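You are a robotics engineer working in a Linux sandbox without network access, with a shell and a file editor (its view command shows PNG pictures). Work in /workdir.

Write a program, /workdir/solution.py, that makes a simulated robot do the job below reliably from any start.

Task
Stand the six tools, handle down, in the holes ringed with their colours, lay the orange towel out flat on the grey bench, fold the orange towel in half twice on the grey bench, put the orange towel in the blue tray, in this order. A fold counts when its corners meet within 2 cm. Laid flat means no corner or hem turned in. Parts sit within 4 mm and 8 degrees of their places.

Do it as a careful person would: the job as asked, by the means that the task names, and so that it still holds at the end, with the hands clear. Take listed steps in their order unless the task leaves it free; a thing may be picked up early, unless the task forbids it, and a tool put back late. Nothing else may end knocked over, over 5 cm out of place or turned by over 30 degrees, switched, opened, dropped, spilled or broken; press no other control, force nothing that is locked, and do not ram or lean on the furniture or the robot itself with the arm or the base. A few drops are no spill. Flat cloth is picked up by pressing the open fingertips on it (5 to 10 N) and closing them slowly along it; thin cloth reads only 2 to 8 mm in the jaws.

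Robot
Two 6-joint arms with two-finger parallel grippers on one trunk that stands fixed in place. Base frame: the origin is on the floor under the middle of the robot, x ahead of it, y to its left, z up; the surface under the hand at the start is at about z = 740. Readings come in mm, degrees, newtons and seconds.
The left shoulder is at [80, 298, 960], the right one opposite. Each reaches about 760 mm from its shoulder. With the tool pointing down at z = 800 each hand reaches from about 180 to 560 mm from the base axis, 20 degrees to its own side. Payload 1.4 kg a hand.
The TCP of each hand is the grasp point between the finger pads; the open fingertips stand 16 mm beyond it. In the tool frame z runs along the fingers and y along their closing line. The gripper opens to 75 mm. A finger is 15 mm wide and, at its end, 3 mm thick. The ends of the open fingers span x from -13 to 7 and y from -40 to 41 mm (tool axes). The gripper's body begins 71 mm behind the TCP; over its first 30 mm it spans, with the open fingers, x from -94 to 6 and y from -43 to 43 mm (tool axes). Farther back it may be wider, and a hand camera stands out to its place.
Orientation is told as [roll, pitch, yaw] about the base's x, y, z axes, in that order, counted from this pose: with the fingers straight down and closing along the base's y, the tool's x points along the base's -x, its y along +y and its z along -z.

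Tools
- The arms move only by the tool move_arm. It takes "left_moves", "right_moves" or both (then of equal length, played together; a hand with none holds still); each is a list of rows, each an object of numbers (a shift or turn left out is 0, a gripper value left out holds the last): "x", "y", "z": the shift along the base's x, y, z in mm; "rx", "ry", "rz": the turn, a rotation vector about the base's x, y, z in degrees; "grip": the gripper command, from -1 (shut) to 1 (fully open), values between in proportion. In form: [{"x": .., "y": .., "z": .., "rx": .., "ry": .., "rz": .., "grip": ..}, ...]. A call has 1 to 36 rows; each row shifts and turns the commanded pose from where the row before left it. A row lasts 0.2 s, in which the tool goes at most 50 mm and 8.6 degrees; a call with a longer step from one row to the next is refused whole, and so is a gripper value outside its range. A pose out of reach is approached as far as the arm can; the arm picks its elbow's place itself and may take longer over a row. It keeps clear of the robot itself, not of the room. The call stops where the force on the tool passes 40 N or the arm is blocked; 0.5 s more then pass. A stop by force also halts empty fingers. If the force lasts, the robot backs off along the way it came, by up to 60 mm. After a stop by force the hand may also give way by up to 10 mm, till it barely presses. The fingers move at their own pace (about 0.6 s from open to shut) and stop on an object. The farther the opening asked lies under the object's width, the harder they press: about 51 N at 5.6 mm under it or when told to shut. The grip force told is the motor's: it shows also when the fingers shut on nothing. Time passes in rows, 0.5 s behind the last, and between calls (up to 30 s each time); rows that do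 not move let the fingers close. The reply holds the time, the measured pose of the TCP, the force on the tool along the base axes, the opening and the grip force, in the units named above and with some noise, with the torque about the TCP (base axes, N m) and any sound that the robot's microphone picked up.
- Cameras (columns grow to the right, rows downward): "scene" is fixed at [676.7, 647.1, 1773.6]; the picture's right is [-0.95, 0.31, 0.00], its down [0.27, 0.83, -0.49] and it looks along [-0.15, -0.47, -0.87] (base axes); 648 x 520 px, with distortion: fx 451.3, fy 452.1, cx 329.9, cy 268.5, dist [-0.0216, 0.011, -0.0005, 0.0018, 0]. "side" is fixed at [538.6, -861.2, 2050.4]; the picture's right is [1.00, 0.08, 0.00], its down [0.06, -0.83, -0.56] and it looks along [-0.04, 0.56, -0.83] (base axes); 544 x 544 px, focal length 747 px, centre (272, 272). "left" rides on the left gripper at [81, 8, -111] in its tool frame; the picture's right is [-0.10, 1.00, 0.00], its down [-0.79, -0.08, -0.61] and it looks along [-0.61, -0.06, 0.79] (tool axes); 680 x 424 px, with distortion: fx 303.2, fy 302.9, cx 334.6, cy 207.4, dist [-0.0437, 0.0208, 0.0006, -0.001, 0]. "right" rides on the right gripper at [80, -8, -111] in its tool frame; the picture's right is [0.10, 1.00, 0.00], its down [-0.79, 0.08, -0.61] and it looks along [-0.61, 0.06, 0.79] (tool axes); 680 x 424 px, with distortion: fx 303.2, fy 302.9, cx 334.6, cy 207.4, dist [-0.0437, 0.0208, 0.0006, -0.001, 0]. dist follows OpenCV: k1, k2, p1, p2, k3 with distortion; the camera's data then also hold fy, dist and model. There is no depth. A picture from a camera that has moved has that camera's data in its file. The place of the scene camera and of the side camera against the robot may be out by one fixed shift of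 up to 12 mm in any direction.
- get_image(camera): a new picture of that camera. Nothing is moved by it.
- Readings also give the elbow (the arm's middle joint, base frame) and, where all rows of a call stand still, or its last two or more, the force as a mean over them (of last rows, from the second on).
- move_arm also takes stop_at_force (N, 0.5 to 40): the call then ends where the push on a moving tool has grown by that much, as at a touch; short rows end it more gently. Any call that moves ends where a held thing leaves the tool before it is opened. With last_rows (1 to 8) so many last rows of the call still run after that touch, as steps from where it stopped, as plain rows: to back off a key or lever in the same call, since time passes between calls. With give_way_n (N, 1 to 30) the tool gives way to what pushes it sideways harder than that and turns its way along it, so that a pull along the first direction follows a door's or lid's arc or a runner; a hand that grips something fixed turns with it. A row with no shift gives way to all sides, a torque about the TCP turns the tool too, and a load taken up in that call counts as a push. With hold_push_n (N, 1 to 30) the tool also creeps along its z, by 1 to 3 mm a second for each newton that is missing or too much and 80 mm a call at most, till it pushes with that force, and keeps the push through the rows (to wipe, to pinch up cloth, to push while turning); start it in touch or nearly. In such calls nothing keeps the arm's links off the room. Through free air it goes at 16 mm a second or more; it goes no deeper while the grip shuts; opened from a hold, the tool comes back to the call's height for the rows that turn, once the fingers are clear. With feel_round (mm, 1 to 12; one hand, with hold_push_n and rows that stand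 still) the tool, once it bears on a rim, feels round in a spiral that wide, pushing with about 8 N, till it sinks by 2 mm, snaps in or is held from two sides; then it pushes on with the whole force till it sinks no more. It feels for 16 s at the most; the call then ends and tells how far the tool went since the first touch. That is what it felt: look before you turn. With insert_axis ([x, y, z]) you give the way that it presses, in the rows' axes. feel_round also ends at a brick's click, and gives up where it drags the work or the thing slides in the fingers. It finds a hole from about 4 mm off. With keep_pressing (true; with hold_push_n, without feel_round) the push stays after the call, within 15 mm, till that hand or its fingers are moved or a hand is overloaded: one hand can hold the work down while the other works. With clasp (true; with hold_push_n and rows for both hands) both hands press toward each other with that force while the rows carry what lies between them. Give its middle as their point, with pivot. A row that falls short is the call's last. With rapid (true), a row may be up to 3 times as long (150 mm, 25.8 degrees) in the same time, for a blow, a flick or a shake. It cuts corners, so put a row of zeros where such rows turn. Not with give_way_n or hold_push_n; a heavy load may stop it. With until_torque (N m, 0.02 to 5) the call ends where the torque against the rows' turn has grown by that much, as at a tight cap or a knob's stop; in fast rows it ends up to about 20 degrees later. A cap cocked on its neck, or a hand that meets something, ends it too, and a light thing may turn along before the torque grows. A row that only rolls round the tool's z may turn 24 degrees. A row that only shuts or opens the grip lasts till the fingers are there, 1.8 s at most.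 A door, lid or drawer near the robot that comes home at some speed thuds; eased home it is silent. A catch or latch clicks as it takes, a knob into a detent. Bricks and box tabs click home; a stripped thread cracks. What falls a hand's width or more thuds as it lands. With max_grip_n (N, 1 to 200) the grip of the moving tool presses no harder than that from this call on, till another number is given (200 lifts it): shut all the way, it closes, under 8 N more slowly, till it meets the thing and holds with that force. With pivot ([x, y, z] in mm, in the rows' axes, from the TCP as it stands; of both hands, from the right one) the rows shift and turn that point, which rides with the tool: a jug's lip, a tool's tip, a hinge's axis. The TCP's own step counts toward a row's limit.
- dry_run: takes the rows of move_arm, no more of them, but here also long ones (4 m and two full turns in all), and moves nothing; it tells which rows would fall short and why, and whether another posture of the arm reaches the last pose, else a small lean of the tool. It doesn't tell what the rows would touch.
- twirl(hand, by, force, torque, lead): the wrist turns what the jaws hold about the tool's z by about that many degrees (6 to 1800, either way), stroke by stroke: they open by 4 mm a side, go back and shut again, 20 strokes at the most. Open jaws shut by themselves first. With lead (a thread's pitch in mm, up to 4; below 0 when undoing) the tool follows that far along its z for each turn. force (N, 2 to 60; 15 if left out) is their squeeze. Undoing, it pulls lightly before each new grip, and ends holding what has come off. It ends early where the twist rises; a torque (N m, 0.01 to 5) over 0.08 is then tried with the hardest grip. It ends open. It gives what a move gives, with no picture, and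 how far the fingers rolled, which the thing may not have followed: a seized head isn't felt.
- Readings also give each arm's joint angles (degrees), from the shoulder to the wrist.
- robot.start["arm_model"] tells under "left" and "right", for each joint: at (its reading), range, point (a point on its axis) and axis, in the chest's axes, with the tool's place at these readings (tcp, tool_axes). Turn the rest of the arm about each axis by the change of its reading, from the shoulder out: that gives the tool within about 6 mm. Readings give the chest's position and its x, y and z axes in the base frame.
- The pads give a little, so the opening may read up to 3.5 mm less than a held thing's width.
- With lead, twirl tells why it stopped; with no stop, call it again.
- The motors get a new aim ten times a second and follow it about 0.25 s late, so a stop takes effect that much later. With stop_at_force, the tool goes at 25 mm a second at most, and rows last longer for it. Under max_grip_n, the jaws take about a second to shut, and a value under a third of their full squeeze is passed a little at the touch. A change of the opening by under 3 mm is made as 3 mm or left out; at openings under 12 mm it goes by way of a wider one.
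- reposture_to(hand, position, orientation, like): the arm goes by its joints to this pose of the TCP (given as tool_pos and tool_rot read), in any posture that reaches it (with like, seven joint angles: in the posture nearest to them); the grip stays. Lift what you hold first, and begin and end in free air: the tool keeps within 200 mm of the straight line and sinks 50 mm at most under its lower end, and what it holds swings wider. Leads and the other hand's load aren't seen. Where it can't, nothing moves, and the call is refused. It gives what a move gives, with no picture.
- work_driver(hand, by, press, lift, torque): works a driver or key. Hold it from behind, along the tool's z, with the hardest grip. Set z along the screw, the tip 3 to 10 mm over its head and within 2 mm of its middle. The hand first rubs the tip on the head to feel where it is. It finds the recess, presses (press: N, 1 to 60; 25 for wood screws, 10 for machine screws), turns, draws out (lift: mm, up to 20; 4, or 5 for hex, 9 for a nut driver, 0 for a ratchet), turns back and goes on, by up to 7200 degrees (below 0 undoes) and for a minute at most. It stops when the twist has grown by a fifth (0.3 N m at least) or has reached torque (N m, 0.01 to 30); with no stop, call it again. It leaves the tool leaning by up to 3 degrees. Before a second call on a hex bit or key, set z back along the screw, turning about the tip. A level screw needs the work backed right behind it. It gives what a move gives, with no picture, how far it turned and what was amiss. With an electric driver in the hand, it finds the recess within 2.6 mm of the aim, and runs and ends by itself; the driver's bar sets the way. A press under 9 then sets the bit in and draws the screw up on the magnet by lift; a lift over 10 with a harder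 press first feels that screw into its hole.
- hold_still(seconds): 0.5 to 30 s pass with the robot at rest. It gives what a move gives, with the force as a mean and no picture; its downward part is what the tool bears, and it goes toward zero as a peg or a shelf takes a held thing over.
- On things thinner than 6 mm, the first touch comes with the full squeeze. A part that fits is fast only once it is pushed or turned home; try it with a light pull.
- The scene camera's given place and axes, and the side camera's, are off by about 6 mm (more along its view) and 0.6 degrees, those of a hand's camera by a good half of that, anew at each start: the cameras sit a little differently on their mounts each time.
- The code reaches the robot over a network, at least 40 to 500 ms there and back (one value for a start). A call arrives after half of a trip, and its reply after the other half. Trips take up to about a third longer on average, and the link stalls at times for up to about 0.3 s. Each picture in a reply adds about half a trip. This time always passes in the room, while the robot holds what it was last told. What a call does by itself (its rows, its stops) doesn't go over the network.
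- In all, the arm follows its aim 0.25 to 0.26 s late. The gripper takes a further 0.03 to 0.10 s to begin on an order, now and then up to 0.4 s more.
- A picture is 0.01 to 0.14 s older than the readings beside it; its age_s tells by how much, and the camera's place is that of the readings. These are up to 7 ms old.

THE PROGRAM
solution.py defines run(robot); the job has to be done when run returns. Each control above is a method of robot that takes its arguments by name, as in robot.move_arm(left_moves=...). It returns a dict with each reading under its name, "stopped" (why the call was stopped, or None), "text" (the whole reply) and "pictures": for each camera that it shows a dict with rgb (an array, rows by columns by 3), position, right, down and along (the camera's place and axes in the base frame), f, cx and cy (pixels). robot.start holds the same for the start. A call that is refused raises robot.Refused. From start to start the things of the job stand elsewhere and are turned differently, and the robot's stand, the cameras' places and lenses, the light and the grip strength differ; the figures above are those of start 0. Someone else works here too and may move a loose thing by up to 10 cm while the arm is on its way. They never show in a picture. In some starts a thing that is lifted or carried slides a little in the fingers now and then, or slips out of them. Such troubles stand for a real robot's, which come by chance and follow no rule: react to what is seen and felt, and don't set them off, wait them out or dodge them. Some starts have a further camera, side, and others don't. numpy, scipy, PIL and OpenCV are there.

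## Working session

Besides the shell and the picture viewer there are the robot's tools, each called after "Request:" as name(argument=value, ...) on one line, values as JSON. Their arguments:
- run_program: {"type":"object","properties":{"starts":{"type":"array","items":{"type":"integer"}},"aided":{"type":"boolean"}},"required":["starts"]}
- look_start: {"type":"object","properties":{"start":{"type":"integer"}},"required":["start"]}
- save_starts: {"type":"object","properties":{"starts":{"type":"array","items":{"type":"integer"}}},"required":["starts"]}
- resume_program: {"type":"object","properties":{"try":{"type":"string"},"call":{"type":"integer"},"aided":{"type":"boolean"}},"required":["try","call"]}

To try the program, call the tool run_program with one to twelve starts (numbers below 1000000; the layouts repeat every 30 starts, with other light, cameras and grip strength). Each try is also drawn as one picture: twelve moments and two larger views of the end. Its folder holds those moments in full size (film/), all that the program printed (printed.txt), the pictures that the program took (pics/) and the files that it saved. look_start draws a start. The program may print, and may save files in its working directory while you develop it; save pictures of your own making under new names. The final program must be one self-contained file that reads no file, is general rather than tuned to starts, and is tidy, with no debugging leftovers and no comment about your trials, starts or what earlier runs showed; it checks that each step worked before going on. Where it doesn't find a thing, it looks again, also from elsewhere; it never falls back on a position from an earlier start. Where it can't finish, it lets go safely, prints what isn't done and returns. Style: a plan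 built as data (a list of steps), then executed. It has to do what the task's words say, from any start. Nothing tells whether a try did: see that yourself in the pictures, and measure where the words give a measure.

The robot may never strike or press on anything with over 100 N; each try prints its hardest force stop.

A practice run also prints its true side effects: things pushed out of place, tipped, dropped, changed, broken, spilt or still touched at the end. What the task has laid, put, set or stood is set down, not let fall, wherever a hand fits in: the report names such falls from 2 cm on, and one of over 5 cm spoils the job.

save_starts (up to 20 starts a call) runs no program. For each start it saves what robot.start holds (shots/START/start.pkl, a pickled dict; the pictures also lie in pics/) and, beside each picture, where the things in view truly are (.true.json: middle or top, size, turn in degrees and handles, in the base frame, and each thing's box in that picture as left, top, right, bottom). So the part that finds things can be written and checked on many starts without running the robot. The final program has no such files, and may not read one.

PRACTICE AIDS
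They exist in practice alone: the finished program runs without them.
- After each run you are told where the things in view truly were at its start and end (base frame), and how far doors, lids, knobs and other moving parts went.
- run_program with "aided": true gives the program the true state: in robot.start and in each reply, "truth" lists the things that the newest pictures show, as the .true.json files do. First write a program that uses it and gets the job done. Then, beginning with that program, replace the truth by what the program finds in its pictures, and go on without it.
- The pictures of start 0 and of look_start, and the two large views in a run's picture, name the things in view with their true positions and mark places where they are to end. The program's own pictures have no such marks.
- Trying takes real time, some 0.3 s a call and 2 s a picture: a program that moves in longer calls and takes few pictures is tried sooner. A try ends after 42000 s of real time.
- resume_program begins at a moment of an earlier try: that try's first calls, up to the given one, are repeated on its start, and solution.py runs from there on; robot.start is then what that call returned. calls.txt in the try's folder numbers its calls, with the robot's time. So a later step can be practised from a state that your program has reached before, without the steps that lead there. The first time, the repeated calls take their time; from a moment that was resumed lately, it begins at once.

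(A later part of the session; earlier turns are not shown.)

View /workdir/dev/m.png

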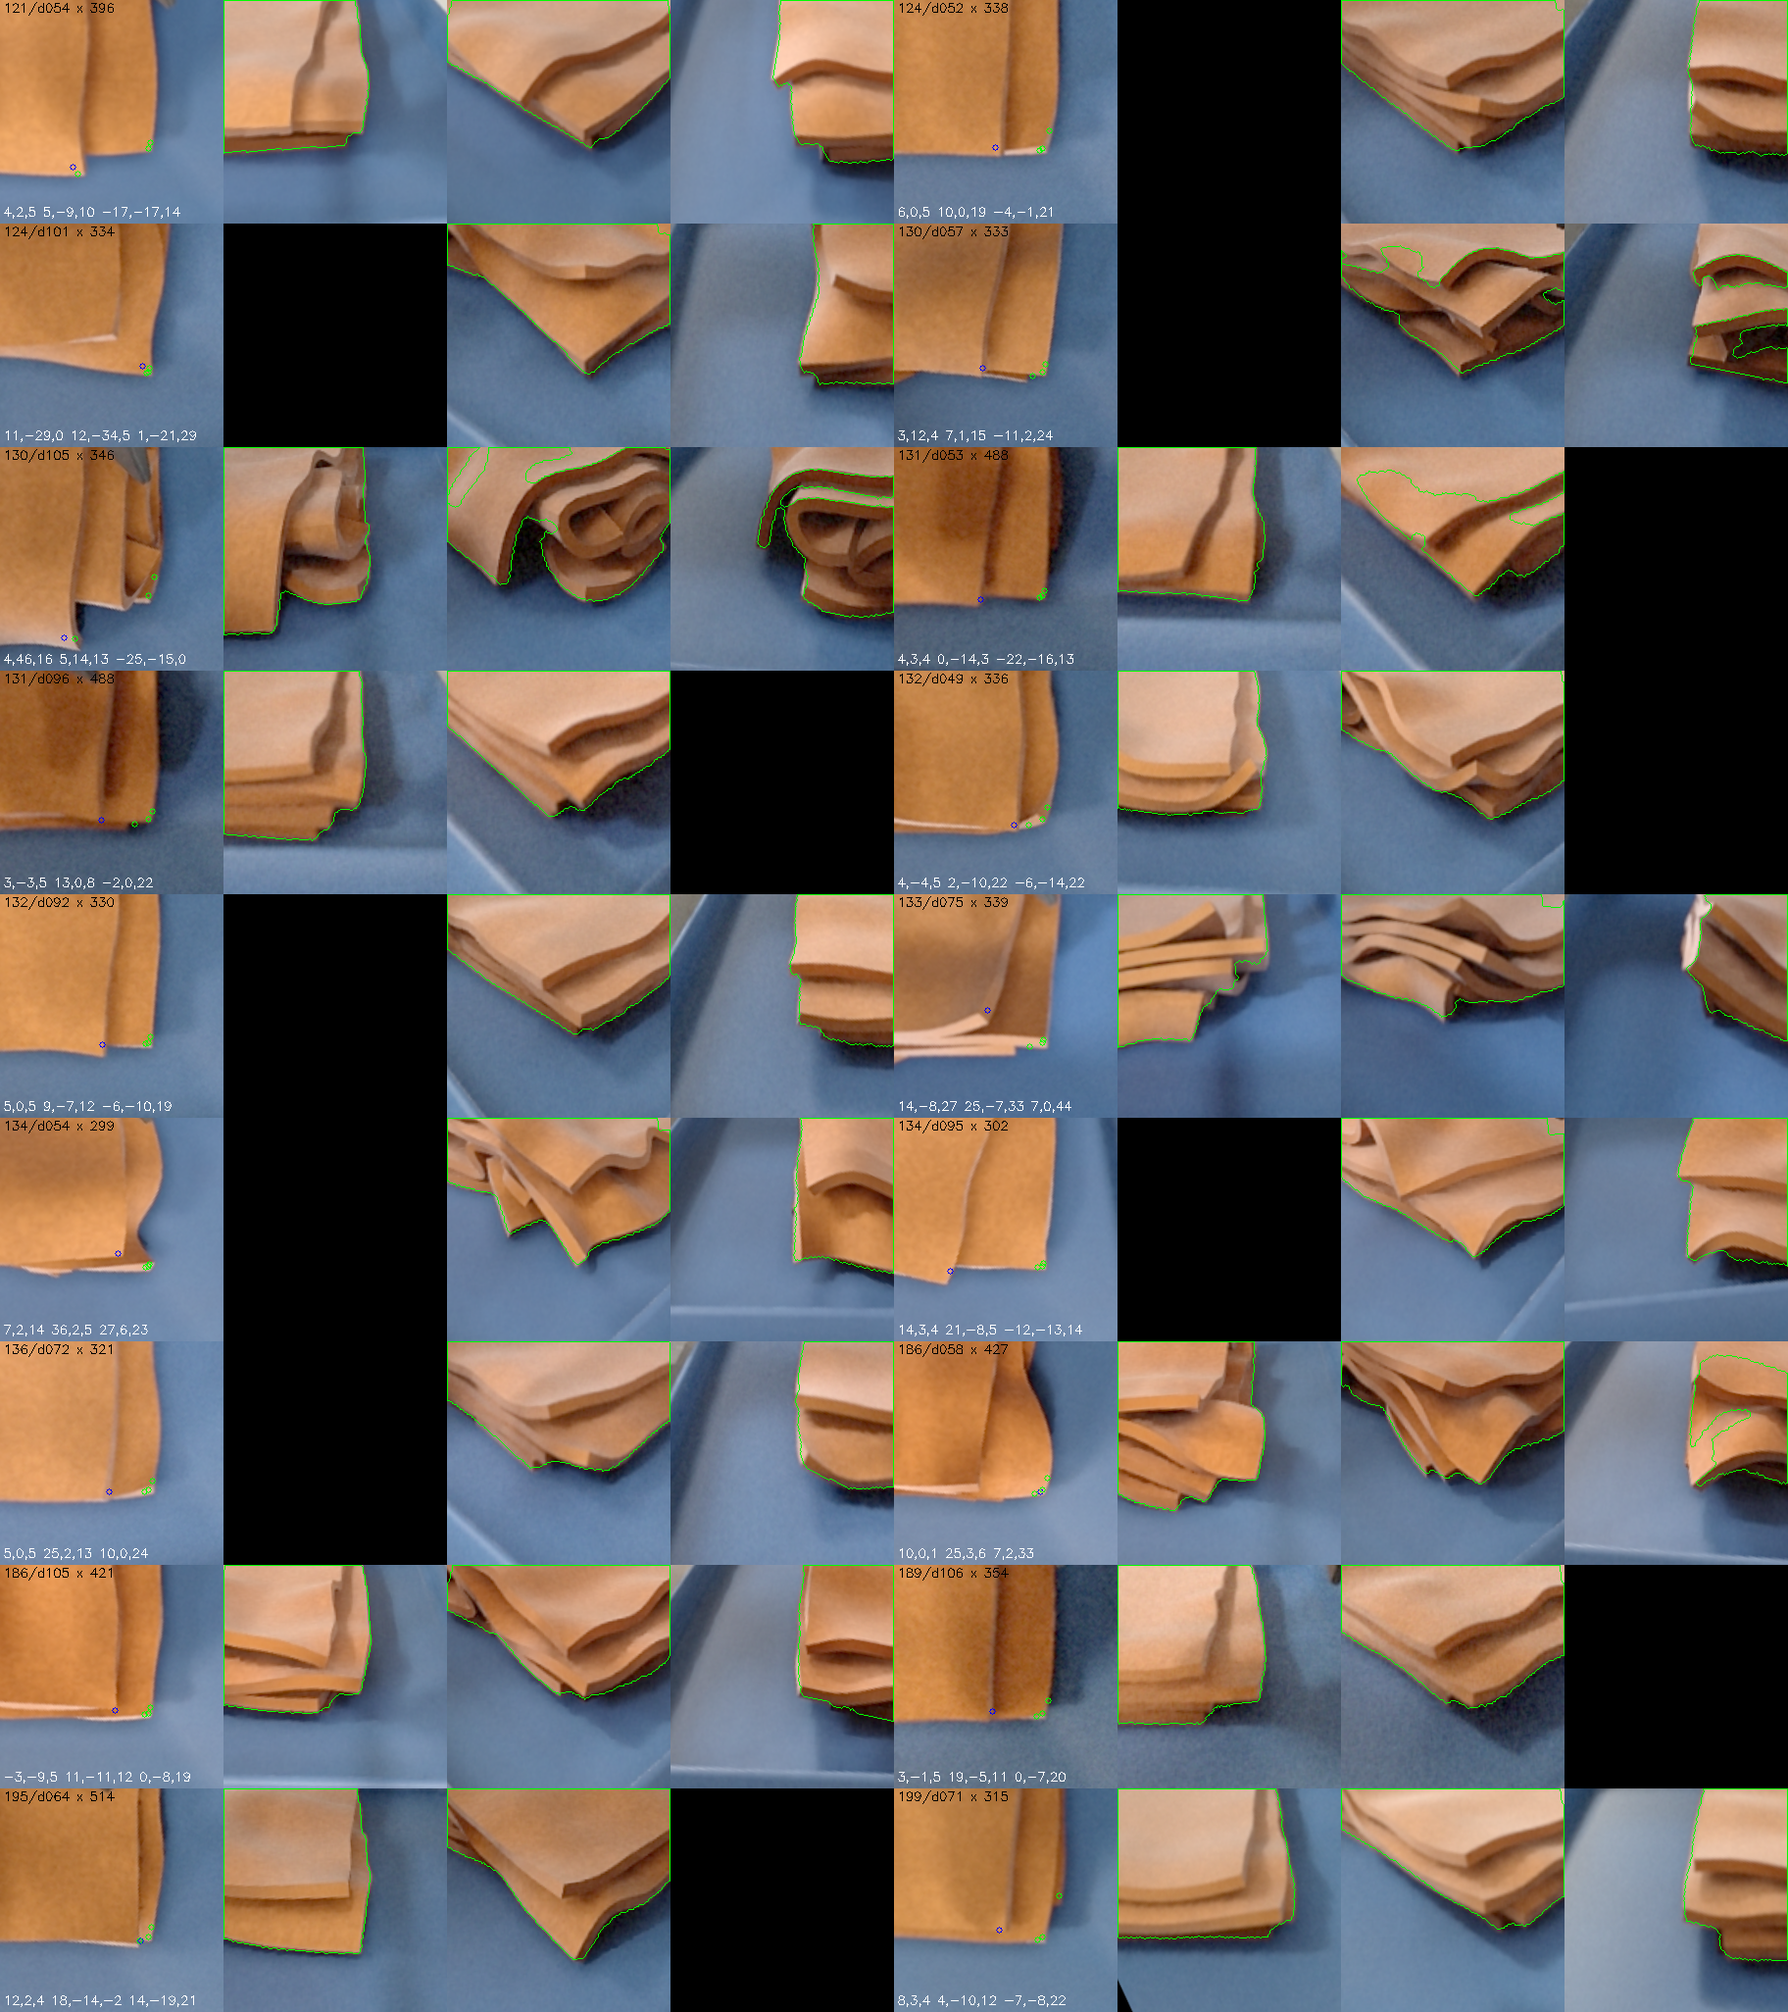

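```bash
cd /workdir; cat dev/v.py | head -60; python3 dev/v.py 085 136 199 195 121
```

```text
import sys,re,glob,numpy as np
run=sys.argv[1]
dirs=sorted(glob.glob(f'/workdir/runs/{run}_start*'),key=lambda d:int(d.split('start')[-1]))
if len(sys.argv)>2: dirs=[f'/workdir/runs/{run}_start{s}' for s in sys.argv[2:]]
num=lambda s:[float(x) for x in re.findall(r'-?\d+\.?\d*',s)]
for d in dirs:
    out=[]; last=None; wp=np.zeros(2)
    for l in open(d+'/log.txt'):
        m=re.match(r'\s*([\d.]+) #(\d+)\s+(\S+)(.*)',l)
        if not m: continue
        t,n,key,rest=m.groups(); head,_,c=rest.partition('|'); c=num(c); C=np.array(c[:12]).reshape(4,3) if len(c)>=12 else None; v=num(head)
        if key=='workplace': wp=np.array(v[:2])
        if key=='tip':
            p=np.array(num(head.split('seen')[1])); dist=np.linalg.norm(C[:,:2]-p[:2],axis=1) if C is not None else np.zeros(1)
            last='%s%d:%d/f%.2f'%(head.split()[0][0].upper(),dist.argmin(),dist.min(),p[4])
        if key=='shut': out.append((last or 'pinch')+'/w'+','.join('%.1f'%w for w in v[6::7])); last=None
        if key=='trail': out.append('trail%d'%v[-1])
        if key=='stretch': out.append('S%d>%d'%(v[0],v[1]))
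        if key=='flaps': out.append('flaps')
        if key in('AWAY','TOWARD') and C is not None:
            o=C[np.argsort(C[:,0])]; o=o[:2] if key=='AWAY' else o[2:]; o=o[np.argsort(-o[:,1])]
            out.append('%s%d(%d,%d w%d z%d %d%%)'%(key[0],v[0],*(o[:,0]-wp[0]),np.linalg.norm(o[0,:2]-o[1,:2]),o[:,2].max()-740,100*c[12]))
        if key=='SIDE': out.append('Y'+re.sub(r'[ .]+',' ',head.strip()))
        if key=='UNFLAT': out.append('|'+str(re.search(r'open (\S+)',l) and re.search(r'open (\S+)',l)[1]))
        if key=='TROUBLE': out.append('!'+head.strip()[:45]+'!\n   ')
        if key=='REPLY': out.append('REPLY'+head[:70])
        if key=='wall': out.append('tray')
        if key in('NOT','DONE'): out.append('<%s #%s t%d %s>\n   '%(key,n,float(t),re.search(r'open (\S+) top (\S+)',l) and '%s %s %s'%re.search(r'open (\S+) top (\S+) pairs (.*?\])',l).groups()))
    print(d.split('start')[-1]+':',' '.join(out).replace('!\n    <','! <').rstrip())
136: tray |0.29 R2:12/f0.23/w3.2 trail393 L0:17/f0.19/w5.1 S470>458 flaps R3:86/f0.80/w3.8 A2(222,328 w340 z39 38%) |0.4 !the right hand cannot get at the towel!
    R3:86/f0.19/w9.0 trail219 L0:86/f0.10/w4.5 S285>279 S380>304 trail250 R2:8/f0.10/w4.5 S380>376 S470>446 flaps R1:96/f0.80/w3.8 A2(345,310 w234 z4 34%) |0.34 R2:68/f0.02/w4.2 trail254 L0:82/f0.16/w3.8 S285>273 S380>314 trail257 R2:7/f0.11/w4.2 S380>360 trail370 L0:3/f0.22/w4.8 S470>458 flaps L3:2/f0.08/w3.8 A2(68,70 w294 z14 72%) |0.72 L0:6/f0.07/w4.2 R1:4/f0.12/w4.5 T3(371,398 w290 z3 91%) |0.93 L0:6/f0.12/w4.5 R1:5/f0.20/w4.2 T3(404,382 w293 z3 93%) |0.95 <DONE #502 t1056 1.0 757.0 [287. 492. 406. 398. 500. 293.]>
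    pinch/w4.5,3.5 <DONE #530 t1114 0.51 760.0 [293. 305.   9.  12. 284. 296.]>
    <DONE #544 t1146 0.51 758.0 [293. 304.   8.  11. 285. 295.]>
    pinch/w10.9,7.7 <DONE #575 t1204 0.27 775.0 [21.  1.  8. 22. 29.  7.]>
    pinch/w12.5 <DONE #602 t1266 0.27 778.0 [20.  4.  6. 16. 26. 10.]>
    tray
199: tray |0.3 R2:28/f0.15/w3.0 trail395 L0:21/f0.07/w4.2 S470>463 flaps R1:12/f0.11/w4.8 A2(100,64 w266 z5 73%) |0.73 L3:19/f0.25/w7.8 R2:13/f0.10/w4.2 A2(106,118 w289 z17 72%) |0.72 L0:13/f0.08/w4.3 R1:20/f0.18/w6.1 A2(83,145 w277 z31 73%) |0.74 L3:11/f0.07/w3.8 !the right hand cannot get at the towel!
    |0.7 L3:46/f0.27/w6.7 !the right hand cannot get at the towel!
    |0.63 L3:66/f0.21/w6.1 R2:12/f0.11/w4.2 A2(245,139 w289 z21 48%) |0.48 R1:16/f0.15/w6.1 trail343 L3:24/f0.09/w4.5 S470>459 flaps R2:12/f0.13/w4.5 A2(55,72 w292 z15 76%) |0.76 L0:12/f0.06/w4.5 R1:14/f0.16/w5.0 T3(372,398 w294 z5 90%) |0.92 <DONE #481 t1036 1.0 757.0 [286. 496. 408. 402. 499. 292.]>
    pinch/w6.2,5.0 <DONE #508 t1094 0.51 764.0 [287. 303.  13.  18. 275. 291.]>
    <DONE #523 t1128 0.52 763.0 [292. 307.  13.  17. 280. 295.]>
    pinch/w8.5,8.8 <DONE #555 t1189 0.28 777.0 [13. 19. 13. 15. 11.  6.]>
    pinch/w14.6 <DONE #585 t1262 0.27 776.0 [15. 20.  9. 12. 12. 11.]>
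    tray
195: |0.3 R2:14/f0.09/w3.0 trail385 L0:11/f0.04/w3.3 S470>462 flaps R1:13/f0.12/w4.0 A2(129,50 w246 z3 69%) |0.73 L3:56/f0.24/w4.3 R2:16/f0.04/w3.3 T3(349,388 w261 z50 83%) |0.85 L3:40/f0.23/w5.0 R2:11/f0.11/w4.0 T3(384,398 w293 z5 83%) |0.86 |0.97 L3:54/f0.80/w4.0 R2:13/f0.04/w3.3 A2(193,110 w285 z23 67%) |0.68 L0:21/f0.14/w3.0 R1:14/f0.19/w5.0 A2(86,114 w293 z3 75%) |0.76 L3:9/f0.08/w4.0 R2:16/f0.06/w3.6 T3(411,388 w295 z3 91%) |0.93 |1.0 <DONE #434 t835 1.0 752.0 [296. 505. 408. 411. 501. 289.]>
    pinch/w4.3,4.3 <DONE #460 t887 0.53 762.0 [295. 275.   9.  23. 304. 284.]>
    <NOT #476 t921 0.52 762.0 [297. 278.  10.  20. 307. 288.]>
    <DONE #488 t943 0.52 762.0 [291. 273.   9.  19. 300. 282.]>
    pinch/w9.2,7.9 <DONE #520 t998 0.28 780.0 [11. 24. 10. 13.  9. 19.]>
    pinch/w9.2 <DONE #550 t1064 0.26 780.0 [24. 23. 13.  6. 22. 18.]>
121: tray |0.3 R2:13/f0.18/w4.0 REPLY {'stopped': 'stopped in row 7 (right hand): the held thing left the t !the towel is not in the right hand!
    REPLY {'left hand out of reach, approached as far as the arm can': 'row 22  |0.34 R2:8/f0.03/w3.8 trail397 L0:10/f0.12/w4.6 S470>462 flaps L3:12/f0.10/w5.0 A2(83,41 w295 z19 76%) |0.76 L0:7/f0.03/w4.6 R1:9/f0.13/w4.5 T3(405,395 w294 z7 93%) |0.94 <DONE #332 t619 0.99 754.0 [289. 492. 401. 406. 504. 294.]>
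    pinch/w4.0,3.8 <DONE #358 t674 0.51 760.0 [286. 305.   9.  19. 277. 296.]>
    <DONE #374 t708 0.52 755.0 [288. 305.   9.  17. 279. 296.]>
    pinch/w8.2,7.0 <DONE #403 t763 0.27 774.0 [ 4. 18. 12. 19. 14.  6.]>
    pinch/w12.8 <DONE #433 t831 0.27 777.0 [12. 29.  5. 24. 11. 24.]>
    |0.27 R2:113/f0.13/w7.0 trail50 !the left hand cannot get at the towel!
    |0.19 pinch/w14.2 trail115 L3:106/f0.80/w6.5 S285>222 trail208 R0:101/f0.20/w6.5 S285>251 trail221 L0:10/f0.07/w4.6 S285>283 S380>369 S470>414 flaps L3:56/f0.18/w4.3 A2(156,258 w290 z20 51%) |0.52 R0:8/f0.07/w3.8 trail319 L2:56/f0.80/w4.5 S380>375 S470>454 flaps L1:22/f0.17/w3.8 A2(63,100 w87 z10 53%) |0.54 R2:3/f0.11/w5.0 trail329 L0:27/f0.25/w4.3 S380>376 S470>410 flaps L3:13/f0.12/w4.0 REPLY {'stopped': 'stopped in row 14 (right hand): the held thing left the  !the towel is not in the right hand!
    |0.36 R2:10/f0.11/w3.8 trail353 L0:43/f0.80/w6.1 S380>376 S470>446 flaps L3:12/f0.10/w4.0 A2(83,65 w295 z14 73%) |0.73 !it does not come to lie flat! <NOT #729 t1513 0.73 772.0 [296. 420. 277. 304. 403. 289.]>
    tray
```

```bash
cd /workdir; python3 dev/v.py 085 124 130 131 132 133 134 186 189 | grep -v "^    pinch/w.*DONE\|^    <DONE"
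```

```text
124: |0.3 R2:13/f0.15/w3.1 trail361 L0:38/f0.80/w7.4 S470>443 flaps L3:12/f0.05/w4.0 A2(75,62 w294 z11 76%) |0.77 L0:13/f0.08/w3.7 R1:6/f0.03/w4.7 T3(393,378 w292 z5 87%) |0.88 |0.99 <DONE #345 t576 0.99 755.0 [288. 504. 406. 408. 496. 294.]>
    |0.27 R1:7/f0.36/w6.5 trail192 L3:142/f0.21/w4.7 S285>274 S380>328 trail194 R1:12/f0.04/w3.7 S285>275 S380>329 trail356 L3:9/f0.05/w5.0 S470>451 flaps L0:13/f0.18/w4.3 A2(76,69 w291 z11 77%) |0.77 L3:12/f0.10/w5.3 R2:5/f0.08/w3.4 T3(410,409 w295 z3 92%) |0.94 L3:11/f0.22/w4.3 R2:6/f0.09/w3.4 T3(352,405 w296 z3 89%) |0.92 L3:12/f0.31/w4.0 R2:5/f0.07/w3.4 A2(132,85 w292 z15 74%) |0.74 L0:11/f0.07/w3.7 R1:7/f0.12/w5.0 A2(98,124 w296 z4 73%) |0.75 L3:10/f0.11/w4.3 R2:5/f0.09/w2.8 T3(395,427 w294 z3 93%) |0.96 <DONE #707 t1315 1.0 752.0 [296. 502. 415. 402. 505. 293.]>
    REPLY {'right hand out of reach, approached as far as the arm can': 'row 2
130: REPLY {'stopped': 'stopped in row 10 (left hand): the held thing left the t !blue it has slipped out of the fingers!
    !blue it has moved!
    tray |0.3 R2:12/f0.13/w3.6 trail325 L0:46/f0.14/w3.4 S380>374 S470>445 flaps L3:10/f0.13/w4.3 A2(41,54 w293 z11 76%) |0.77 L0:9/f0.10/w4.3 R1:12/f0.10/w6.0 T3(409,385 w295 z5 96%) |0.99 |0.97 L0:9/f0.08/w2.9 R1:12/f0.13/w5.0 T3(415,386 w296 z5 97%) <DONE #416 t712 0.99 755.0 [287. 507. 402. 401. 486. 296.]>
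    |0.27 R0:7/f0.80/w8.4 trail97 L3:80/f0.11/w4.3 S285>256 trail236 R0:8/f0.08/w0.0 !missed!
    R0:12/f0.22/w5.0 S285>252 trail243 L2:9/f0.23/w4.6 REPLY {'stopped': 'stopped in row 3 (left hand): the held thing left the to !missed!
    L2:8/f0.22/w0.0 !missed!
    !the towel is not in the left hand!
    |0.22 REPLY {'right hand out of reach, approached as far as the arm can': 'row 1  R2:54/f0.31/w6.2 trail216 L3:53/f0.10/w5.5 S285>262 trail201 R0:10/f0.18/w2.4 S285>275 S380>320 trail363 L2:9/f0.19/w6.0 S470>458 flaps R3:13/f0.13/w3.6 A2(83,49 w287 z3 72%) |0.72 L1:15/f0.20/w4.3 R0:12/f0.05/w4.8 T3(348,371 w291 z13 87%) |0.9 <DONE #760 t1402 0.99 754.0 [292. 495. 393. 407. 497. 294.]>
    tray
131: tray |0.28 R2:23/f0.22/w3.5 trail391 L0:30/f0.28/w4.3 S470>457 flaps L3:8/f0.06/w4.1 A2(60,42 w294 z18 75%) |0.77 L0:10/f0.05/w4.6 R1:17/f0.09/w4.3 T3(392,327 w292 z10 88%) |0.9 <DONE #327 t570 0.97 754.0 [290. 486. 394. 401. 500. 294.]>
    |0.26 R2:139/f0.16/w6.4 trail329 !the left hand cannot get at the towel!
    |0.21 R3:97/f0.13/w2.9 trail218 L1:57/f0.16/w4.3 S285>282 S380>328 trail199 R0:18/f0.18/w4.6 S285>272 S380>305 trail320 L1:11/f0.05/w3.2 S380>374 S470>432 flaps L2:6/f0.15/w3.5 A2(63,99 w290 z14 63%) |0.66 L1:8/f0.08/w3.8 R0:33/f0.80/w2.9 A2(79,71 w294 z9 77%) |0.77 L2:12/f0.07/w3.8 R3:18/f0.09/w3.8 T3(415,360 w294 z16 95%) |0.98 <DONE #629 t1205 1.0 755.0 [295. 490. 401. 399. 500. 289.]>
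    tray
132: tray |0.28 R2:14/f0.10/w3.2 trail399 L0:5/f0.04/w3.5 S470>462 flaps L3:3/f0.18/w4.8 A2(66,43 w294 z8 76%) |0.76 L0:3/f0.09/w3.8 R1:10/f0.08/w5.4 T3(400,384 w294 z4 92%) |0.95 <DONE #311 t526 1.0 755.0 [288. 491. 403. 403. 503. 293.]>
    |0.26 R2:143/f0.27/w7.0 trail39 !the left hand cannot get at the towel!
    |0.24 R0:82/f0.15/w4.2 trail233 L0:52/f0.13/w3.5 S380>371 S470>427 flaps L3:1/f0.10/w4.2 A2(96,287 w239 z3 42%) |0.43 pinch/w0.6 !missed!
    tray
133: !black it is not in the fingers!
    REPLY {'heard': 'thud'} !black it is nowhere to be seen!
    !black the hand cannot get at it!
    REPLY {'stopped': 'stopped in row 3 (left hand): the arm was blocked (forea REPLY {'stopped': 'stopped in row 3 (left hand): the arm was blocked (forea REPLY {'stopped': 'stopped in row 4 (left hand): the arm was blocked (forea REPLY {'stopped': 'stopped in row 4 (left hand): the arm was blocked (forea REPLY {'stopped': 'stopped in row 4 (left hand): the arm was blocked (forea !black it is not in the fingers!
    REPLY {'stopped': 'stopped in row 3 (left hand): the arm was blocked (forea REPLY {'stopped': 'stopped in row 3 (left hand): the arm was blocked (forea REPLY {'stopped': 'stopped in row 4 (left hand): the arm was blocked (forea REPLY {'stopped': 'stopped in row 4 (left hand): the arm was blocked (forea REPLY {'stopped': 'stopped in row 4 (left hand): the arm was blocked (forea !black it is not in the fingers!
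    !black the hand cannot get at it!
    !the hand cannot get at it!
    tray tray tray tray tray !the tray leaves no room for the towel! <NOT #361 t677 0.3 806.0 [128. 241.  61. 130. 123. 208.]>
    |0.3 R2:6/f0.07/w0.3 !missed!
    R2:7/f0.10/w2.4 REPLY {'right hand out of reach, approached as far as the arm can': "row 1  trail320 L0:42/f0.80/w3.1 REPLY {'stopped': 'stopped in row 6 (left hand): the held thing left the to !the towel is not in the left hand!
    |0.34 R1:6/f0.05/w4.1 trail325 L3:23/f0.03/w3.4 S380>376 S470>457 flaps R2:7/f0.20/w3.1 REPLY {'stopped': 'stopped in row 4 (right hand): the held thing left the t !missed!
    R2:10/f0.28/w0.0 !missed!
    !the towel is not in the right hand!
    REPLY {'stopped': 'stopped in row 5 (right hand): the held thing left the t |0.43 R1:2/f0.14/w3.7 trail369 L3:12/f0.03/w4.4 S470>454 flaps R0:89/f0.80/w4.1 A2(241,298 w377 z3 34%) REPLY {'left hand out of reach, approached as far as the arm can': "row 1 ( |0.39 pinch/w4.8 trail287 L2:5/f0.08/w4.4 S380>371 S470>428 flaps !the left hand cannot get at the towel!
    |0.37 R0:6/f0.12/w5.1 trail266 L2:6/f0.14/w4.8 S380>375 S470>450 flaps R3:15/f0.28/w4.4 A2(63,70 w295 z4 76%) |0.76 L1:6/f0.09/w4.8 R0:2/f0.07/w2.7 T3(411,396 w293 z3 95%) |0.97 <DONE #674 t1342 1.0 752.0 [290. 501. 408. 406. 501. 293.]>
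    tray REPLY {'left hand out of reach, approached as far as the arm can': "row 2 ( !refused it found no way there; nothing moved!
    REPLY {'left hand out of reach, approached as far as the arm can': "row 1 ( REPLY {'left hand out of reach, approached as far as the arm can': "row 1 ( REPLY {'left hand out of reach, approached as far as the arm can': "row 1 ( REPLY {'left hand out of reach, approached as far as the arm can': "row 1 ( REPLY {'left hand out of reach, approached as far as the arm can': "row 3 ( !refused it found no way there; nothing moved!
    REPLY {'left hand out of reach, approached as far as the arm can': "row 1 ( REPLY {'left hand out of reach, approached as far as the arm can': "row 1 ( REPLY {'left hand out of reach, approached as far as the arm can': "row 1 ( !refused it found no way there; nothing moved!
    REPLY {'left hand out of reach, approached as far as the arm can': "row 1 ( !refused it found no way there; nothing moved!
    REPLY {'left hand out of reach, approached as far as the arm can': "row 1 ( !refused it found no way there; nothing moved!
    !red it does not sit in the fingers as it shou!
    REPLY {'stopped': 'stopped in row 3 (left hand): the arm was blocked (forea REPLY {'stopped': 'stopped in row 3 (left hand): the arm was blocked (forea REPLY {'stopped': 'stopped in row 4 (left hand): the arm was blocked (forea REPLY {'stopped': 'stopped in row 5 (left hand): the arm was blocked (forea REPLY {'stopped': 'stopped in row 4 (left hand): the arm was blocked (forea REPLY {'stopped': 'stopped in row 4 (left hand): the arm was blocked (forea !black it is not in the fingers!
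    !black the hand cannot get at it!
    REPLY {'stopped': 'stopped in row 3 (left hand): the arm was blocked (forea REPLY {'stopped': 'stopped in row 3 (left hand): the arm was blocked (forea REPLY {'stopped': 'stopped in row 4 (left hand): the arm was blocked (forea REPLY {'stopped': 'stopped in row 3 (left hand): the arm was blocked (forea REPLY {'stopped': 'stopped in row 3 (left hand): the arm was blocked (forea !black it is not in the fingers!
    REPLY {'stopped': 'stopped in row 3 (left hand): the arm was blocked (forea REPLY {'stopped': 'stopped in row 3 (left hand): the arm was blocked (forea REPLY {'stopped': 'stopped in row 4 (left hand): the arm was blocked (forea REPLY {'stopped': 'stopped in row 4 (left hand): the arm was blocked (forea REPLY {'stopped': 'stopped in row 4 (left hand): the arm was blocked (forea !black it is not in the fingers!
    !black the hand cannot get at it!
    REPLY {'stopped': 'stopped in row 4 (left hand): the arm was blocked (forea REPLY {'stopped': 'stopped in row 4 (left hand): the arm was blocked (forea REPLY {'stopped': 'stopped in row 8 (left hand): the arm was blocked (forea REPLY {'stopped': 'stopped in row 5 (left hand): the arm was blocked (forea REPLY {'stopped': 'stopped in row 5 (left hand): the arm was blocked (forea REPLY {'stopped': 'stopped in row 5 (left hand): the arm was blocked (forea REPLY {'stopped': 'stopped in row 4 (left hand): the arm was blocked (forea REPLY {'stopped': 'stopped in row 4 (left hand): the arm was blocked (forea !black it is not in the fingers!
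    !it is not in the fingers!
    !black the hand cannot get at it!
    REPLY {'stopped': 'stopped in row 3 (left hand): the arm was blocked (forea
134: !the tray has moved!
    |0.3 R2:11/f0.09/w3.6 trail373 L0:55/f0.80/w7.7 S470>449 flaps L3:9/f0.10/w3.6 A2(75,58 w290 z20 76%) tray |0.76 L0:10/f0.05/w4.6 R1:22/f0.29/w4.6 T3(391,385 w295 z5 84%) |0.88 |0.97 |0.99 <DONE #350 t735 1.0 757.0 [290. 506. 407. 409. 498. 296.]>
    |0.25 R1:6/f0.12/w6.5 trail194 L3:39/f0.16/w12.5 S285>226 trail92 !the towel is not in view!
    |0.21 R2:57/f0.80/w6.7 trail253 L1:33/f0.10/w4.3 S380>327 trail282 R3:8/f0.08/w3.6 S380>374 S470>454 flaps L2:11/f0.11/w3.8 A2(59,77 w295 z4 80%) |0.8 L1:10/f0.05/w3.8 R0:3/f0.11/w3.8 T3(392,397 w293 z9 91%) |0.94 <DONE #625 t1406 0.99 755.0 [290. 507. 412. 393. 487. 292.]>
    tray
186: REPLY {'stopped': 'stopped in row 3 (left hand): the arm was blocked (forea |0.3 R2:8/f0.14/w3.3 trail401 L0:0/f0.09/w4.1 S470>461 flaps L3:45/f0.80/w4.1 A2(87,77 w294 z8 71%) REPLY {'right hand out of reach, approached as far as the arm can': "row 1  |0.72 L0:3/f0.09/w4.4 R1:5/f0.10/w5.9 A2(85,93 w291 z16 76%) |0.77 L3:6/f0.15/w4.4 R2:5/f0.08/w2.2 T3(385,386 w292 z8 90%) |0.92 |0.98 <DONE #392 t662 1.0 757.0 [294. 508. 409. 409. 496. 288.]>
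    |0.25 pinch/w7.0 trail200 L0:23/f0.11/w3.7 S285>278 S380>326 trail319 R2:1/f0.08/w3.7 S380>373 S470>459 flaps L1:55/f0.80/w4.4 A2(165,100 w291 z22 62%) |0.64 L0:11/f0.23/w4.8 R1:5/f0.12/w5.2 T3(341,340 w293 z11 80%) |0.82 |0.96 L0:5/f0.07/w4.1 R1:15/f0.80/w4.4 A2(87,101 w294 z13 74%) |0.75 L3:5/f0.03/w3.7 R2:5/f0.07/w4.1 T3(372,394 w294 z8 92%) |0.94 L3:5/f0.11/w5.2 R2:4/f0.08/w4.4 A2(85,81 w293 z16 72%) |0.76 L0:1/f0.08/w4.4 R1:4/f0.15/w3.7 T3(366,341 w288 z7 81%) |0.85 <DONE #733 t1371 0.99 756.0 [287. 496. 403. 402. 497. 294.]>
189: tray |0.3 R2:12/f0.18/w3.5 trail402 L0:5/f0.02/w4.2 S470>458 flaps L3:7/f0.16/w4.9 A2(59,58 w293 z13 78%) |0.78 L0:5/f0.08/w4.5 R1:10/f0.17/w4.2 T3(400,401 w294 z7 91%) |0.93 <DONE #448 t718 0.99 755.0 [286. 498. 400. 405. 495. 295.]>
    pinch/w8.0,7.3 <NOT #517 t848 0.27 787.0 [21.  4.  4. 22. 24.  2.]>
    |0.27 pinch/w5.6 trail258 L3:2/f0.11/w5.2 S285>257 trail351 R1:6/f0.11/w4.9 S380>374 S470>456 flaps L0:7/f0.21/w4.9 A2(63,55 w296 z9 77%) |0.77 L3:1/f0.09/w6.3 R2:9/f0.10/w3.8 A2(99,91 w289 z15 77%) |0.78 L0:4/f0.12/w4.2 R1:11/f0.15/w4.9 T3(430,391 w292 z3 94%) |0.96 <DONE #669 t1178 0.98 755.0 [286. 494. 410. 393. 496. 294.]>
    tray !purple it is nowhere to be seen!
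```

```bash
cd /workdir; grep -n -B8 -A14 "blocked" runs/085_start186/log.txt | cut -c1-330 | head -50; echo; tail -32 runs/085_start189/log.txt | cut -c1-250
```

```text
70- 184.4 #112   down 31.0 [  2.2  -0.6 -30.2] [-4.6  0.1  1.8]
71- 189.3 #115    anchor Stand right 85 0.75 [ 2.9  0.7 -0.5]
72- 189.3 #115   STANDS yellow 0.91 [(0, 760.0)]
73- 189.3 #115 checkpoint stand the yellow tool in its hole
74- 189.3 #115 STEP stand the black tool in its hole
75- 189.3 #115   grasp 4.66 4.25 27.34 0 56 4
76- 196.2 #118    anchor Board left 73 0.78 [-1.   0.6 -0.2]
77- 196.2 #118   lying [ 0.8  0.1 -0.1] [ -5.8 -57.   -0. ] 0.65 0.61
78: 204.0 #123   REPLY {'stopped': 'stopped in row 3 (left hand): the arm was blocked (forearm on something outside); the commanded pose is now the measured one'}
79- 206.4 #125   settled 2.85 [-2.  0. -2.]
80- 217.4 #130    anchor Stand right 80 0.7 [ 0.6 -0.3 -0.2]
81- 217.4 #130    anchor Stand left 22 0.76 [-2.8  3.   0.1]
82- 217.4 #130   measured 0.59 0.95 [51.4 -0.4 22.5] [-53.2   0.5 -21.4] over hole [-3.3 -0.2 20. ] [-0.5  0.1 57.3] False
83- 225.9 #138    anchor Stand right 71 0.62 [ 0.1  0.2 -0.1]
84- 225.9 #138    anchor Stand left 69 0.84 [-3.4 -0.   1.8]
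85- 225.9 #138   measured 0.56 0.94 [52.5 -0.3 21.4] [-53.4   0.5 -20.8] over hole [-1.8  1.   2.4] [-0.   0.5 57.3] False
86- 228.9 #139   down 8 [ 3.1  0.4 -3.7] [-3.8  0.2  4.1]
87- 230.3 #140   down 9 [ -5.6   0.6 -10.7] [ 4.3 -1.3 -1.9]
88- 233.2 #142   down 31.0 [ -3.2   0.6 -33.1] [-4.8 -0.4  4.3]
89- 238.3 #145    anchor Stand right 70 0.61 [ 1.2  1.1 -2.2]
90- 238.3 #145   STANDS black 0.74 [(0, 760.0)]
91- 238.3 #145 checkpoint stand the black tool in its hole
92- 238.3 #145 STEP stand the blue tool in its hole

1418.1 #790    anchor Stand right 81 0.71 [-1.   0.8 -0.6]
1418.1 #790   STANDS red 0.84 [(0, 760.0)]
1418.1 #790    anchor Stand right 81 0.71 [ 0.1  0.2 -0.1]
1418.1 #790   STANDS blue 0.64 [(0, 760.0)]
1418.1 #790    anchor Stand right 81 0.71 [ 0.   0.1 -0. ]
1418.1 #790   STANDS yellow 0.78 [(0, 760.0)]
1418.1 #790    anchor Stand right 81 0.71 [-0.  0.  0.]
1418.1 #790   STANDS green 0.78 [(0, 760.0)]
1418.1 #790    anchor Stand right 81 0.71 [ 0. -0.  0.]
1418.1 #790   STANDS purple 0.29 [(0, 760.0)]
1418.1 #790    anchor Stand right 81 0.71 [-0.  0. -0.]
1418.1 #790   STANDS black 0.83 [(0, 760.0)]
1429.3 #796    anchor Stand left 101 0.89 [-1.9  4.8  5.6]
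1429.3 #796    anchor Board left 12 1.0 None
1433.8 #798    anchor Stand left 56 0.84 [-1.1 -4.3  0.3]
1433.8 #798    anchor Board left 36 1.0 [-0.3 -2.8  1.9]
1440.2 #800    anchor Stand right 90 0.79 [ 5.4 -3.5 -4.5]
1440.2 #800   STANDS purple 0.34 [(0, 760.0)]
1453.9 #805   candidate [507.9 385.8 960.3] -69.87 -0.17 0.1 [507.3 439.  974.6] [ -0.8 -55.  -16.2]
1464.1 #809   candidate [648.  352.4 797.6] 24 0.31 0.47 [608.3 314.3 798.7] [42.5 38.4 -2.2]
1474.8 #813   candidate [651.5 349.8 796.9] 64 0.37 0.5 [608.6 315.1 800.4] [45.9 34.1 -3.6]
1501.2 #825   candidate [650.7 350.6 797.5] 32 0.37 0.51 [608.6 315.1 798.8] [44.9 35.6 -1.9]
1511.9 #829   candidate [651.6 298.2 794.6] 128 0.24 0.41 [699.3 270.2 788.5] [-48.7  30.    3. ]
1511.9 #829 TROUBLE purple it is nowhere to be seen 
1522.3 #835    anchor Stand left 102 0.88 [-4.3  7.7  4.2]
1522.3 #835    anchor Board left 11 1.0 None
1526.8 #837    anchor Stand left 58 0.85 [-1.5 -3.9  0.3]
1526.8 #837    anchor Board left 36 1.0 [-0.7 -2.6  1.7]
1532.9 #839    anchor Stand right 91 0.8 [ 6.2 -3.8 -4.8]
1532.9 #839   STANDS purple 0.52 [(0, 760.0)]
1532.9 #839 checkpoint see that all tools stand
1532.9 #839 LEFT []
```

```bash
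cd /workdir; grep -n -A75 "STEP stand the black" runs/085_start133/log.txt | cut -c1-260 | head -70
```

```text
74: 207.4 #123 STEP stand the black tool in its hole
75- 207.4 #123   grasp 4.66 3.98 30.76 0 56 4
76- 214.2 #126    anchor Board left 70 0.7 [-0.5  0.7 -0.6]
77- 214.2 #126   lying [ 1.1 -0.3 -0.3] [-13.3 -55.7   0.2] 0.72 0.71
78- 225.7 #134   settled 4.69 [ 3.4 -1.1  3. ]
79- 229.5 #136 TROUBLE black it is not in the fingers 
80- 241.6 #142    anchor Stand left 98 0.82 [-31.   -8.9   2.7]
81- 241.6 #142    anchor Board left 8 1.0 None
82- 246.1 #144    anchor Stand left 31 0.7 [ 0.  -2.8  1. ]
83- 246.1 #144    anchor Board left 33 0.79 [-36.1 -20.    1. ]
84- 252.5 #145   REPLY {'heard': 'thud'}
85- 252.5 #146    anchor Stand right 85 0.75 [ 2.8 -2.4 -2.3]
86- 252.5 #146   STANDS black -0.31 [(90, 750.0)]
87- 266.1 #151   candidate [502.8 313.  738.9] -103.39 0.18 0.17 [518.8 365.6 737.1] [-16.1 -54.9   2.6]
88- 277.8 #155   candidate [509.4 119.2 752.5] 136 0.61 0.25 [467.7 156.8 757.8] [ 40.6 -40.4  -2.3]
89- 304.1 #167   candidate [513.1 116.8 746.9] 136 0.63 0.22 [551.9  79.3 742.2] [-42.7  38.2   1.9]
90- 315.4 #171   candidate [ 336.8 -151.2  748.1] 0 0.05 0.33 [ 296.1 -150.9  786.4] [ 41.7  -4.8 -39. ]
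91- 325.5 #175   candidate [427.8 141.4 737.7] 56 0.27 0.17 [448.2 168.1 692.5] [-21.6 -25.5  46.6]
92- 325.5 #175 TROUBLE black it is nowhere to be seen 
93- 335.1 #181    anchor Stand left 97 0.87 [-2.8  1.9  2.1]
94- 335.1 #181    anchor Board left 12 1.0 None
95- 339.5 #183    anchor Stand left 92 0.91 [ 0.9 -2.5  0.4]
96- 339.5 #183    anchor Board left 31 0.82 [-36.2 -20.1   0.8]
97- 345.7 #185    anchor Stand right 87 0.76 [ 1.7  0.8 -2.5]
98- 345.7 #185   STANDS black -0.32 [(90, 750.0)]
99- 359.1 #190   candidate [501.5 315.5 741.6] -103.39 0.17 0.43 [507.  370.4 742. ] [ -7.1 -56.7  -4.1]
100- 369.2 #194   candidate [378.3 319.  759.1] 160 0.68 0.98 [325.2 336.2 760. ] [ 54.4 -18.   -1.4]
101- 369.2 #194   grasp -4.0
102- 369.2 #194   grasp -4.0
103- 369.2 #194 TROUBLE black the hand cannot get at it 
104- 377.8 #200    anchor Stand left 96 0.86 [-2.9  2.   2. ]
105- 377.8 #200    anchor Board left 15 0.83 None
106- 382.2 #202    anchor Stand left 92 0.91 [ 1.5 -2.7  0.8]
107- 382.2 #202    anchor Board left 34 0.56 [-35.8 -20.    1. ]
108- 388.8 #204    anchor Stand right 81 0.71 [ 1.5  0.2 -2.7]
109- 388.8 #204   STANDS black -0.32 [(90, 750.0)]
110- 402.3 #209   candidate [503.4 310.3 738.2] -103.39 0.22 0.18 [489.4 258.6 737.1] [14.1 55.5  3.1]
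111- 412.6 #213   candidate [379.2 319.6 759.2] 160 0.76 0.93 [325.  336.5 761.7] [ 54.4 -17.9  -1.9]
112- 412.6 #213   grasp -3.84 -5.36 12.99 0 62 4
113- 418.6 #216   lying [-1.4  0.1 -0.8] [ 54.3 -18.2  -2. ] 0.85 0.94
114- 423.9 #219   REPLY {'stopped': 'stopped in row 3 (left hand): the arm was blocked (forearm on something outside); the commanded pose is now the measured one'}
115- 428.5 #222   REPLY {'stopped': 'stopped in row 3 (left hand): the arm was blocked (forearm on something outside); the commanded pose is now the measured one'}
116- 432.1 #224   REPLY {'stopped': 'stopped in row 4 (left hand): the arm was blocked (forearm on something outside); the commanded pose is now the measured one'}
117- 435.0 #226   REPLY {'stopped': 'stopped in row 4 (left hand): the arm was blocked (forearm on something outside); the commanded pose is now the measured one'}
118- 437.9 #228   REPLY {'stopped': 'stopped in row 4 (left hand): the arm was blocked (forearm on something outside); the commanded pose is now the measured one'}
119- 437.9 #228   settled 53.19 [39.1 -0.1 36.1]
120- 441.1 #230 TROUBLE black it is not in the fingers 
121- 450.3 #236    anchor Stand left 108 0.95 [-1.9  1.3  2.1]
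122- 450.3 #236    anchor Board left 14 1.0 None
123- 454.9 #238    anchor Stand left 40 0.98 [ 0.5 -2.   0.7]
124- 454.9 #238    anchor Board left 39 0.83 [-36.5 -20.4   1.2]
125- 460.8 #240    anchor Stand right 83 0.73 [ 3.4 -1.4 -2.1]
126- 460.8 #240   STANDS black -0.21 [(90, 750.0)]
127- 474.1 #245   candidate [503.4 313.  739.2] -103.39 0.24 0.43 [511.5 367.5 733.4] [ -8.5 -56.7  -0.2]
128- 484.5 #249   candidate [380.3 318.7 757.4] 160 0.76 0.97 [324.1 336.4 757.6] [ 54.4 -18.1   0.4]
129- 484.5 #249   grasp -3.31 -3.93 15.97 0 62 7
130- 490.6 #252   lying [-1.5  0.  -0.6] [ 54.4 -17.9   0.4] 0.89 0.94
131- 495.7 #255   REPLY {'stopped': 'stopped in row 3 (left hand): the arm was blocked (forearm on something outside); the commanded pose is now the measured one'}
132- 500.3 #258   REPLY {'stopped': 'stopped in row 3 (left hand): the arm was blocked (forearm on something outside); the commanded pose is now the measured one'}
133- 503.8 #260   REPLY {'stopped': 'stopped in row 4 (left hand): the arm was blocked (forearm on something outside); the commanded pose is now the measured one'}
134- 506.8 #262   REPLY {'stopped': 'stopped in row 4 (left hand): the arm was blocked (forearm on something outside); the commanded pose is now the measured one'}
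135- 509.9 #264   REPLY {'stopped': 'stopped in row 4 (left hand): the arm was blocked (forearm on something outside); the commanded pose is now the measured one'}
136- 509.9 #264   settled 55.33 [45.7 -1.6 31.1]
137- 513.1 #266 TROUBLE black it is not in the fingers 
138- 522.1 #272    anchor Stand left 110 0.96 [-2.2  1.7  1.9]
139- 522.1 #272    anchor Board left 14 1.0 None
140- 526.4 #274    anchor Stand left 37 0.93 [ 0.7 -2.3  1.1]
141- 526.4 #274    anchor Board left 40 0.8 [-35.8 -20.4   1.4]
142- 532.5 #276    anchor Stand right 86 0.75 [ 4.  -1.9 -2. ]
143- 532.5 #276   STANDS black -0.2 [(90, 750.0)]
```

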